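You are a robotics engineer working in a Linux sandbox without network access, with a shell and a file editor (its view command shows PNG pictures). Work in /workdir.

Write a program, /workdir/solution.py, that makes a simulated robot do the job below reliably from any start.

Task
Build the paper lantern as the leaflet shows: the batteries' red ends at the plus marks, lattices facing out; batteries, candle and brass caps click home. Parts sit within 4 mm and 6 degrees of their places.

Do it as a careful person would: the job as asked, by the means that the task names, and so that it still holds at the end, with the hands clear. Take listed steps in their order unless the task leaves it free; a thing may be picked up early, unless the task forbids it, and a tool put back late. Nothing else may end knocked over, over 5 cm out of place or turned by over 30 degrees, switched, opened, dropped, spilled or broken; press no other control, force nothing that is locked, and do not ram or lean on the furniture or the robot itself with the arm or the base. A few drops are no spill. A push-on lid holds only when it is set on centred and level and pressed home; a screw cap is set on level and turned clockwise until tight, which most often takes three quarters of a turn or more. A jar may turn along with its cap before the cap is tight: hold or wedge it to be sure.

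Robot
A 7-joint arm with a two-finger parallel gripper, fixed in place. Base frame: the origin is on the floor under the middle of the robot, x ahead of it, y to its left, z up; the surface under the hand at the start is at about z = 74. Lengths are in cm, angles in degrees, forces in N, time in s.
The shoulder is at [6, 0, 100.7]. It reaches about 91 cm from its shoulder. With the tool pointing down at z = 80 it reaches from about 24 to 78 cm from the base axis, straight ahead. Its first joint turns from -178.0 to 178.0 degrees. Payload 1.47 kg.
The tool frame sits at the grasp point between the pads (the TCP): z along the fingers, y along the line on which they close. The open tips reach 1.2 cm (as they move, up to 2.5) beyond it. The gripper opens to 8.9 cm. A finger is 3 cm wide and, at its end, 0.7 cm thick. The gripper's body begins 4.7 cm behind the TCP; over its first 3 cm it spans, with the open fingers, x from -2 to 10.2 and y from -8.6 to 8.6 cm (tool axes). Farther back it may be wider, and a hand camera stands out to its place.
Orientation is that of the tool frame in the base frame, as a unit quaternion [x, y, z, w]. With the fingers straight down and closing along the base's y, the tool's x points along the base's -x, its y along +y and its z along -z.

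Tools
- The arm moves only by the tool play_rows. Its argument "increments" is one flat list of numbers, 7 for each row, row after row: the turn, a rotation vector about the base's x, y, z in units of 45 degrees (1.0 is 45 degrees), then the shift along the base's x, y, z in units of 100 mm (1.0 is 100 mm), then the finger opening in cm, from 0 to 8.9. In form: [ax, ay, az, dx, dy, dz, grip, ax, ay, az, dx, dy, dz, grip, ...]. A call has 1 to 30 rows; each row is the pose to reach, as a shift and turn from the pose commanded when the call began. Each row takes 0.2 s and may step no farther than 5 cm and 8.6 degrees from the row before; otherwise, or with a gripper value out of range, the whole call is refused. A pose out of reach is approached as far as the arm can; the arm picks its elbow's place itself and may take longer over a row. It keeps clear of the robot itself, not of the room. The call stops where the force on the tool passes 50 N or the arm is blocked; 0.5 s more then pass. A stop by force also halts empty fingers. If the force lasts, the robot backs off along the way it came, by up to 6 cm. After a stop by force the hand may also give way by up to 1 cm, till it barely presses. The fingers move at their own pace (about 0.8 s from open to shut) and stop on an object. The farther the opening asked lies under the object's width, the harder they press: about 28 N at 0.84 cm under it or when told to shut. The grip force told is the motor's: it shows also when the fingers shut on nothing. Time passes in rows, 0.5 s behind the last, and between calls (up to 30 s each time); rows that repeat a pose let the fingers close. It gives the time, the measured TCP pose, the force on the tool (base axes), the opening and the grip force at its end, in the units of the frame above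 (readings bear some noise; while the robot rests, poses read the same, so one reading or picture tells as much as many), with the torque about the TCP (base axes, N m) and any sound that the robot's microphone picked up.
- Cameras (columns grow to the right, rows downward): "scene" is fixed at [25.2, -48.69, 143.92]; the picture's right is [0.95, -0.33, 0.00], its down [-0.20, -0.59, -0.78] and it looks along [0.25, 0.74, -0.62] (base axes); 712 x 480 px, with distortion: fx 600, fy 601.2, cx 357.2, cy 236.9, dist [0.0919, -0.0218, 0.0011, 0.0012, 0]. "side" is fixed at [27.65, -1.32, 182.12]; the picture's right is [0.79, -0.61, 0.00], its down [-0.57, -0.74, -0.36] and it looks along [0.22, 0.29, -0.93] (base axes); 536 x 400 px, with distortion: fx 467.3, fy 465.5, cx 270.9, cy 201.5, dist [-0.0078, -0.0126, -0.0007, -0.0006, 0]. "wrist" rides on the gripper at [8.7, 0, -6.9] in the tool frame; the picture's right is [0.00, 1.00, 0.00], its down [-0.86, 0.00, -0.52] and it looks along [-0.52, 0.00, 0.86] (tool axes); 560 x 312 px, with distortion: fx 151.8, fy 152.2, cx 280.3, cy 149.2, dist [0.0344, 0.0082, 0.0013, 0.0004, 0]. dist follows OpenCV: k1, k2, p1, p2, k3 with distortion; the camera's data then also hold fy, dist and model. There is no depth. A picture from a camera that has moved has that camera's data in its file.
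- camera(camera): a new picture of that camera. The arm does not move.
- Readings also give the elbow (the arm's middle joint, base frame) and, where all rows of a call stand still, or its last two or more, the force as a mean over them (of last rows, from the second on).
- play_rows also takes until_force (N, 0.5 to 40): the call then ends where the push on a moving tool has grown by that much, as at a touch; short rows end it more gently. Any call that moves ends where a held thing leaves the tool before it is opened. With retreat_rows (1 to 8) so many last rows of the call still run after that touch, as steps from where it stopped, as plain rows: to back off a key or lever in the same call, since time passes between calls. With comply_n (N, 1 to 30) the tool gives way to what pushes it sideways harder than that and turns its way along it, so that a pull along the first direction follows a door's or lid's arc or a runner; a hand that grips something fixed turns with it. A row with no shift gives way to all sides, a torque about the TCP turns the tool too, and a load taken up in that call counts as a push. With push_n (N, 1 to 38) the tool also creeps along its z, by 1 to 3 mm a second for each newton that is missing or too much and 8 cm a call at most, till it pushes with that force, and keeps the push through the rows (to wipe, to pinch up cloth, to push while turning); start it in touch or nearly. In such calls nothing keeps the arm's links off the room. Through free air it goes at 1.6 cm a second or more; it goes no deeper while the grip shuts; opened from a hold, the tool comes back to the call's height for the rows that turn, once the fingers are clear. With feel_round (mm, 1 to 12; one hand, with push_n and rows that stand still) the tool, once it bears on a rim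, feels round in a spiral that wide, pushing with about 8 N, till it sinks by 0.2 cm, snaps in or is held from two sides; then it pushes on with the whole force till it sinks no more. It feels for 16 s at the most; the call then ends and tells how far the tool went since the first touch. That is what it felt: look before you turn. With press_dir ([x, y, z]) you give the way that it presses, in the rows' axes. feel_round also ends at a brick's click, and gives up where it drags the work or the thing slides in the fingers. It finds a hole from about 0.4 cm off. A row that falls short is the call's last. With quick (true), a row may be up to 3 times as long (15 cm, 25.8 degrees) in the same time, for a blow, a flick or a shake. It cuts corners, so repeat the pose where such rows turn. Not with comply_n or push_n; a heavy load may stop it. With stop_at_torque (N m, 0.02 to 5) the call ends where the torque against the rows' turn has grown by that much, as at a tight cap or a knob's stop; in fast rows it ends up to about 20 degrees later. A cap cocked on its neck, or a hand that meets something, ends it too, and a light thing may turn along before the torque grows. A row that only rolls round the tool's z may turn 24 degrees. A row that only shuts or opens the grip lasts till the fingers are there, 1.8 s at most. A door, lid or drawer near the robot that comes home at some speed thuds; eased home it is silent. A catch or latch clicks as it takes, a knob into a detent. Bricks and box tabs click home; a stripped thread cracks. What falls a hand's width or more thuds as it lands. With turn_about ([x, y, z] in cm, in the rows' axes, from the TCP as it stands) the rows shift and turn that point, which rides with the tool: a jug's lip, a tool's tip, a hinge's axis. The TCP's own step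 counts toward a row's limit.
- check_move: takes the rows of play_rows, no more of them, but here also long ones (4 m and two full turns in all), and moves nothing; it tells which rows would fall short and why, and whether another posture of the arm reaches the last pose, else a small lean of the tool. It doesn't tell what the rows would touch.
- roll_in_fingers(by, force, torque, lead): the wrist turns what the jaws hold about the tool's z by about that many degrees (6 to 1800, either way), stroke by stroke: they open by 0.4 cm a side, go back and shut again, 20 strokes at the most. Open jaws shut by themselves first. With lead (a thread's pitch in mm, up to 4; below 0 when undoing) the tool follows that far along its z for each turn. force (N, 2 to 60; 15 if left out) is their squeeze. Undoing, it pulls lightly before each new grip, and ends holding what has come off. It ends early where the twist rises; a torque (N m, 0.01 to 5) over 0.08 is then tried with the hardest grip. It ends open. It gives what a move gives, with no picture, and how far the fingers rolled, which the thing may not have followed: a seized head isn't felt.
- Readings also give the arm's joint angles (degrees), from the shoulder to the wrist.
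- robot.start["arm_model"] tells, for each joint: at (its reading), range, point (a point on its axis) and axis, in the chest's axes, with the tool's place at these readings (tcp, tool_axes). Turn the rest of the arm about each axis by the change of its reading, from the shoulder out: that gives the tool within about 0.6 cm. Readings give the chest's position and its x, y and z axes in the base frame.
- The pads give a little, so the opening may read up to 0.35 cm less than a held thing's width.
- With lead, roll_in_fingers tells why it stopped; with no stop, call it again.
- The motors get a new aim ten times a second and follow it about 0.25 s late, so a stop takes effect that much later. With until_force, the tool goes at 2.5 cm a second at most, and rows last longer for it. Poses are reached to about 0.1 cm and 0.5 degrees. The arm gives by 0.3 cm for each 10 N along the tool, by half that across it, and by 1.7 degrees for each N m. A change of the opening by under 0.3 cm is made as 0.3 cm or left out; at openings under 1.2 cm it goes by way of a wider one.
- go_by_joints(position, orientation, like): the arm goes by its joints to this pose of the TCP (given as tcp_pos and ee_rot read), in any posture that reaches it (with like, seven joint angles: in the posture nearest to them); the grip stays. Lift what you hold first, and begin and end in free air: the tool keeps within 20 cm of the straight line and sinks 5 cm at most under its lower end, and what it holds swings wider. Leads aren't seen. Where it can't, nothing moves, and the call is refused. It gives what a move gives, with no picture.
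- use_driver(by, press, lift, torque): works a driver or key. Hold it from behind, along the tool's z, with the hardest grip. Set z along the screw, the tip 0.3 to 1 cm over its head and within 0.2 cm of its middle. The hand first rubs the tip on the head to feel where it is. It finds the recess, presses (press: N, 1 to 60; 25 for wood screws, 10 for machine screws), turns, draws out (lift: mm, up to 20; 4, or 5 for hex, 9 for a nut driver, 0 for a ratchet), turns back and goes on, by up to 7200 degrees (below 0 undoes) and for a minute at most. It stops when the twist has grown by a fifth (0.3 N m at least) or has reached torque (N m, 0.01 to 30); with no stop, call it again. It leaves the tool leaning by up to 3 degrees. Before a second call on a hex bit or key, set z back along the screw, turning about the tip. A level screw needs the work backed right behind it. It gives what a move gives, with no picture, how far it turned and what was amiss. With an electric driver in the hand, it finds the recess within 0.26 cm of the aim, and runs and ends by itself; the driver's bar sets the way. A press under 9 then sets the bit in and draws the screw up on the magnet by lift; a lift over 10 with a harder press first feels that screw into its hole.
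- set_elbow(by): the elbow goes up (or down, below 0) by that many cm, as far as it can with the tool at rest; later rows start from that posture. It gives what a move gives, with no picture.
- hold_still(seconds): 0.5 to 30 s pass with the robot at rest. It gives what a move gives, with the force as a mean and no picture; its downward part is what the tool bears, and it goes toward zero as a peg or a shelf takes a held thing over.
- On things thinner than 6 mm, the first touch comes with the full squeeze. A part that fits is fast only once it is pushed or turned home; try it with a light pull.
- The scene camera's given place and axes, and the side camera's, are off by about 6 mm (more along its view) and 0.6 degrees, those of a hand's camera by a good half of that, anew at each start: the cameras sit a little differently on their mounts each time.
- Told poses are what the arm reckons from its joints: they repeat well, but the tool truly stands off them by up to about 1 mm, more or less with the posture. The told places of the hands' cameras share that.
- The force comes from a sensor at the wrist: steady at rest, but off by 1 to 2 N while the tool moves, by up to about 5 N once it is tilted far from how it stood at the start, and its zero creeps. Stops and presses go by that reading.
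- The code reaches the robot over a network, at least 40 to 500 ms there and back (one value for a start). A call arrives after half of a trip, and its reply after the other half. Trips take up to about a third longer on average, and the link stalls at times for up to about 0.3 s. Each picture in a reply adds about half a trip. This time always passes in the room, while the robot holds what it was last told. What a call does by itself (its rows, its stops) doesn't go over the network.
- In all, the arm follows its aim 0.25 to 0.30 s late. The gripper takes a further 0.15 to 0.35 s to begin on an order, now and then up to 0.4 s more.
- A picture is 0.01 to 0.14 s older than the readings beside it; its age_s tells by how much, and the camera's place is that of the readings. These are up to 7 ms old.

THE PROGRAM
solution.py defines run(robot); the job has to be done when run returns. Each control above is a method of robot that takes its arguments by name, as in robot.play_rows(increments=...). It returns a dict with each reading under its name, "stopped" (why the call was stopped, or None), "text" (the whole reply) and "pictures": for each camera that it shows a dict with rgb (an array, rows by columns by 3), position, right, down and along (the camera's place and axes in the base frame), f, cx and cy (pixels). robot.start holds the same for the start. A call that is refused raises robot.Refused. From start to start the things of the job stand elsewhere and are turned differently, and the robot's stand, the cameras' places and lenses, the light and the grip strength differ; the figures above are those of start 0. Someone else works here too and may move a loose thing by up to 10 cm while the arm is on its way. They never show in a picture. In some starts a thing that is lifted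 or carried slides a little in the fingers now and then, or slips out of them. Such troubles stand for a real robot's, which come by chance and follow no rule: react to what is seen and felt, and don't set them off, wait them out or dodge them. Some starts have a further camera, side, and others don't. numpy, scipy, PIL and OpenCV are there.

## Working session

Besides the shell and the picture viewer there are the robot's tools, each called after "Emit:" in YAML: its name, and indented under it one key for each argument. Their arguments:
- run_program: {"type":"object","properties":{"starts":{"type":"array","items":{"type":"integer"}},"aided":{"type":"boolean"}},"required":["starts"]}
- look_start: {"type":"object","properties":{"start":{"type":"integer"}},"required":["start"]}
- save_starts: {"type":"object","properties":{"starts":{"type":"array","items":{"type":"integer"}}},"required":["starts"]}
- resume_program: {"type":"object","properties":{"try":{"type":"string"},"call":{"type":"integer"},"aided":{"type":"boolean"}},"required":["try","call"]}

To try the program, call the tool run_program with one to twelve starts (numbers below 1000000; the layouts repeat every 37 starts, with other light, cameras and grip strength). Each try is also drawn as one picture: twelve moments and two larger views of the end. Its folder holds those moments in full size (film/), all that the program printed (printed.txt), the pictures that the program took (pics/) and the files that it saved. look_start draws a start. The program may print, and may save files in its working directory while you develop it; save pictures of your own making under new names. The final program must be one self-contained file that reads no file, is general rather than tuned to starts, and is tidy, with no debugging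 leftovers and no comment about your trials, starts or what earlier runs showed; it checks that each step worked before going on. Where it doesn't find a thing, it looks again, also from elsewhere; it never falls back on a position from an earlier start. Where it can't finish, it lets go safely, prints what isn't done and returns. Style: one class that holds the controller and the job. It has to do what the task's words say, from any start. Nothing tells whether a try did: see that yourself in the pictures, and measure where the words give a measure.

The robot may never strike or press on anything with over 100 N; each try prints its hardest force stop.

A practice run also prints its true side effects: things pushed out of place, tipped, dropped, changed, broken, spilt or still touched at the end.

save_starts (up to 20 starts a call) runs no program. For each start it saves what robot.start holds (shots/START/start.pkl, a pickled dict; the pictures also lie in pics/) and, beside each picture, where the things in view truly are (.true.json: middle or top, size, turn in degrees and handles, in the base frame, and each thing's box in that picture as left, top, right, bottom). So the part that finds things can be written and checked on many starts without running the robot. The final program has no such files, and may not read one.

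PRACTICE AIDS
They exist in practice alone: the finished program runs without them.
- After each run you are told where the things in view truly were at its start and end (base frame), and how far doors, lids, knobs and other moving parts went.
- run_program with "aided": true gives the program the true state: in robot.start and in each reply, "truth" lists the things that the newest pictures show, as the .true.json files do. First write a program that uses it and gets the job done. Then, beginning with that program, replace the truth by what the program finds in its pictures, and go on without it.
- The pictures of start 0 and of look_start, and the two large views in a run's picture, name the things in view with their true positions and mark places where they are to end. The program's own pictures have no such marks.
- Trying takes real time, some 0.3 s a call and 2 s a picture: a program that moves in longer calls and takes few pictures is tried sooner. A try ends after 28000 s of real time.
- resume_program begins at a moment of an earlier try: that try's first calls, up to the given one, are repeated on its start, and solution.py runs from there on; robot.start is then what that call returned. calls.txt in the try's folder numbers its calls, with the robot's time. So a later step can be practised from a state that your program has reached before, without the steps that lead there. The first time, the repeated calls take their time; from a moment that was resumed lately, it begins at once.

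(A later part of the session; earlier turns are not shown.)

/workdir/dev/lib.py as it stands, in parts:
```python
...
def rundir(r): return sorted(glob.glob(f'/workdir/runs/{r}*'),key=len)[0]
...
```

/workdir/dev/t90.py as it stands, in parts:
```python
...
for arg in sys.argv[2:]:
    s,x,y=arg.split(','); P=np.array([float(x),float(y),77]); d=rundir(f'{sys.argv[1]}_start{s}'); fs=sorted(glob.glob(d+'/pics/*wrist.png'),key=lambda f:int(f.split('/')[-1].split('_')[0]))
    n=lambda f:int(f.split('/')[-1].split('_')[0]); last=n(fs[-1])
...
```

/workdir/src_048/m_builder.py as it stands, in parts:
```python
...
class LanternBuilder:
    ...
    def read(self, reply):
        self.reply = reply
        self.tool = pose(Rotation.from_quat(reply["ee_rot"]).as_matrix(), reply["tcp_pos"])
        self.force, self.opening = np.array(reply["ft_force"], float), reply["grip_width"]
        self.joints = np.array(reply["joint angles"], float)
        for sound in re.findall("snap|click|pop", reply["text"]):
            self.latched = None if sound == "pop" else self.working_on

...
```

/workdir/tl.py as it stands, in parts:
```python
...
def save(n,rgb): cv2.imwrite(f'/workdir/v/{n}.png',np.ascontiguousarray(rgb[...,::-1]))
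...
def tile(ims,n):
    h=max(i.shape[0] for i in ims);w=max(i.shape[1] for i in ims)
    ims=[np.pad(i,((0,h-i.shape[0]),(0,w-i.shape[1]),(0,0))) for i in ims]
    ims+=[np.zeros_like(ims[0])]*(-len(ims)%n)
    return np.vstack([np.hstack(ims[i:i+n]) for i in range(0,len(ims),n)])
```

View /workdir/v/t1.png

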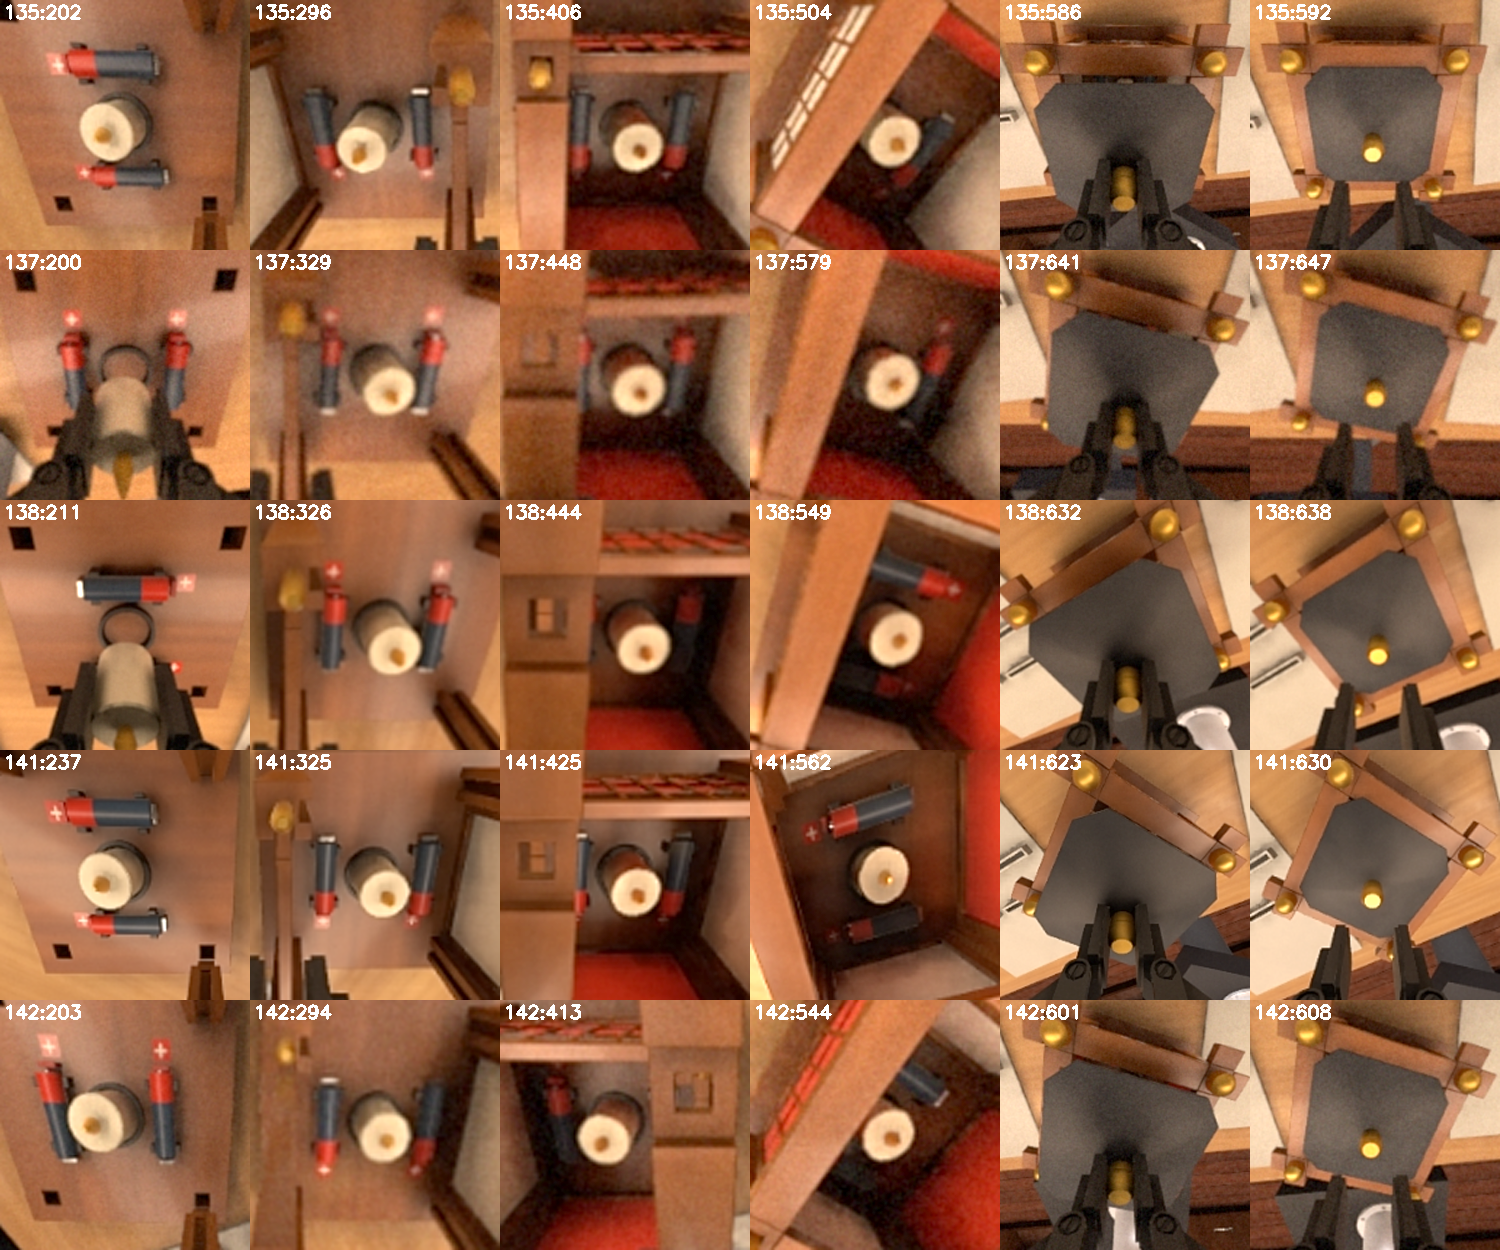

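```bash
cd /workdir && cat dev/t74.py; ls runs/048_start136/pics | head -8; cat runs/048_start136/pics/$(ls runs/048_start136/pics | grep wrist.json | sed -n 30p); echo; for s in 135 136 137 138 139 140 141 142 143 144; do echo -n "$s: "; awk '{print $4}' runs/048_start$s/calls.txt | sort | uniq -c | tr '\n' ' '; echo; done; grep -n "def " src/m_builder.py | awk -F'def ' '{print $2}' | cut -d'(' -f1 | tr '\n' ' '
```

```text
"wrist pictures between two times"
exec(open('/workdir/dev/lib.py').read())
run=sys.argv[1]; t0,t1,step=map(int,sys.argv[2:5]); d=rundir(run)
calls=[l.split() for l in open(d+'/calls.txt')]; times=[]; t=0
for c in calls:
    try: t=float(c[1])
    except ValueError: pass
    if c[-1]=='camera': times.append((int(c[0]),t))
fs=sorted(glob.glob(d+'/pics/*wrist.png'),key=lambda f:int(f.split('/')[-1].split('_')[0])); print(len(fs),len(times),len(calls)); off=len(fs)-len(times); ims=[]
for f,(n,t) in list(zip(fs[off:],times)):
    if t0<=t<=t1:
        im=cv2.imread(f)[...,::-1].copy(); im=(255*(im/255)**.75).astype(np.uint8); p=_js.load(open(f[:-3]+'json'))
        im=im[:230,90:470].copy(); cv2.putText(im,f'{n} {t:.0f}s '+str(np.round(p['position']).astype(int).tolist()),(3,14),0,.5,(255,255,255),2); ims.append(im)
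print(len(ims)); save('t1',tile(ims[::step],4))
000_scene.json
000_scene.png
000_side.json
000_side.png
000_wrist.json
000_wrist.png
003_wrist.json
003_wrist.png
{"position": [55.53, 13.73, 86.68], "right": [-0.5024, -0.8646, 0.0048], "down": [-0.7372, 0.4311, 0.5203], "along": [-0.4519, 0.2579, -0.854], "f": 151.8, "cx": 280.3, "cy": 149.2, "fy": 152.2, "dist": [0.0344, 0.0082, 0.0013, 0.0004, 0], "model": "radial", "age_s": 0.029}
135:     139 camera       2 go_by_joints     397 play_rows 
136:     161 camera       1 go_by_joints     508 play_rows 
137:     155 camera       3 go_by_joints     436 play_rows 
138:     153 camera       4 go_by_joints     427 play_rows 
139:     148 camera       4 go_by_joints     407 play_rows 
140:     202 camera       5 go_by_joints     484 play_rows 
141:     144 camera       2 go_by_joints     430 play_rows 
142:     143 camera       9 go_by_joints     402 play_rows 
143:     142 camera     405 play_rows 
144:     160 camera       3 go_by_joints     441 play_rows 
__init__ read play line rise set_fingers others load place_about_axis follow_route swing_to straighten_arm travel snap look_at look_round screens neighbours distance carried is_built_in move set_lost collect sweep survey calibrate refit relocate measure_plinth try_haunts find_again find_plinth search_table inspect check_hold measure_hold merit has_slid pick let_go lower touch_down square_up set_aside place push put_back enter enter_grooves at work_in interlock sits press_home hover wanted insert secure mount plan_for deliver choose rank fetch make_room build withdraw run run 
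```

```bash
cd /workdir && cat > dev/t92.py <<'EOF'
"all wrist pictures of a run, small"
exec(open('/workdir/dev/lib.py').read())
for s in sys.argv[2:]:
    d=rundir(f'{sys.argv[1]}_start{s}'); times=[]; t=0
    for c in (l.split() for l in open(d+'/calls.txt')):
        try: t=float(c[1])
        except ValueError: pass
        if c[-1]=='camera': times.append(t)
    fs=sorted(glob.glob(d+'/pics/*wrist.png'),key=lambda f:int(f.split('/')[-1].split('_')[0])); ims=[]
    for f,t in zip(fs[len(fs)-len(times):],times):
        im=cv2.imread(f)[...,::-1]; im=(255*(im/255)**.75).astype(np.uint8)
        im=cv2.resize(im[30:230,180:380],(112,112),interpolation=cv2.INTER_AREA); cv2.putText(im,f'{t:.0f}',(2,11),0,.4,(255,255,255),1); ims.append(im)
    save(f'all{s}',tile(ims,16))
EOF
python dev/t92.py 048 135 136 137 138 139 140 141 142 143 144; ls v/all*
```

```text
v/all135.png
v/all136.png
v/all137.png
v/all138.png
v/all139.png
v/all140.png
v/all141.png
v/all142.png
v/all143.png
v/all144.png
```

View /workdir/v/all136.png

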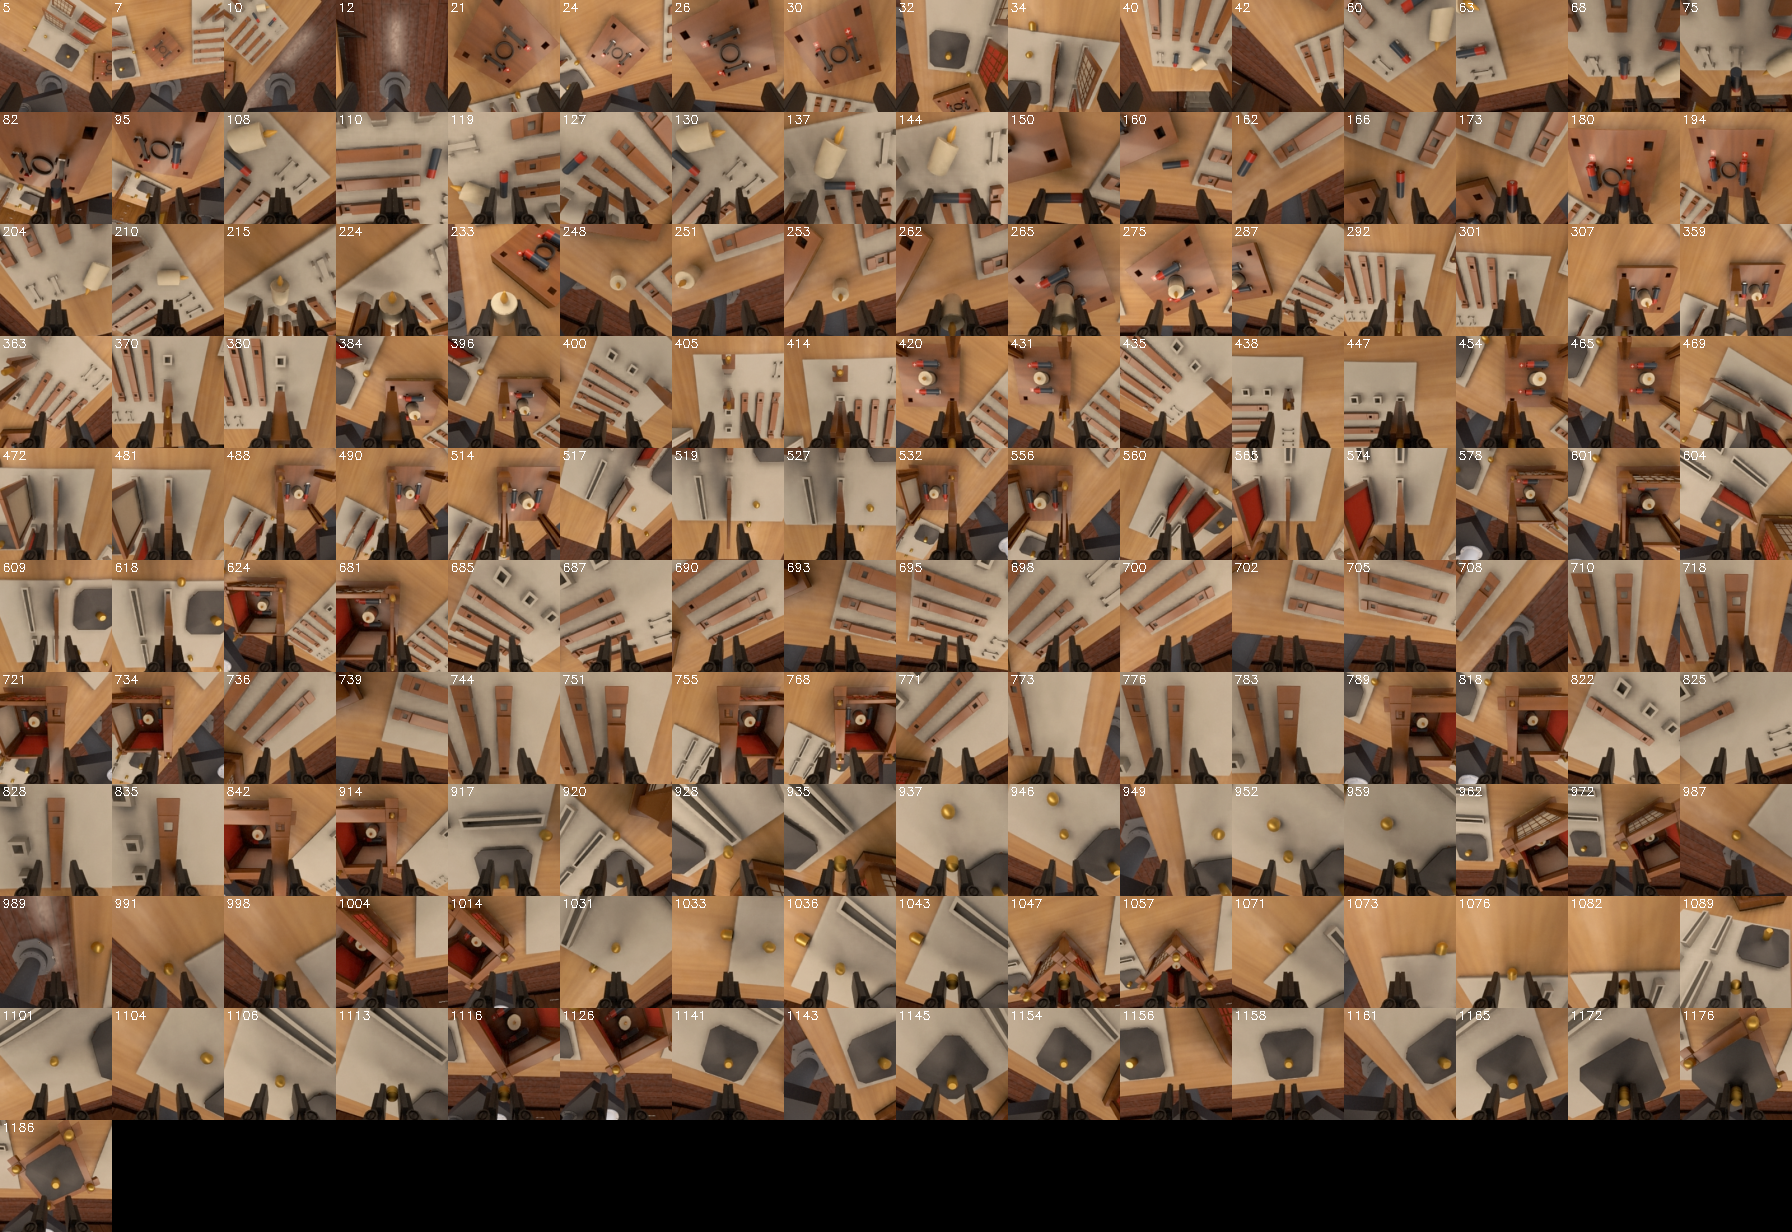

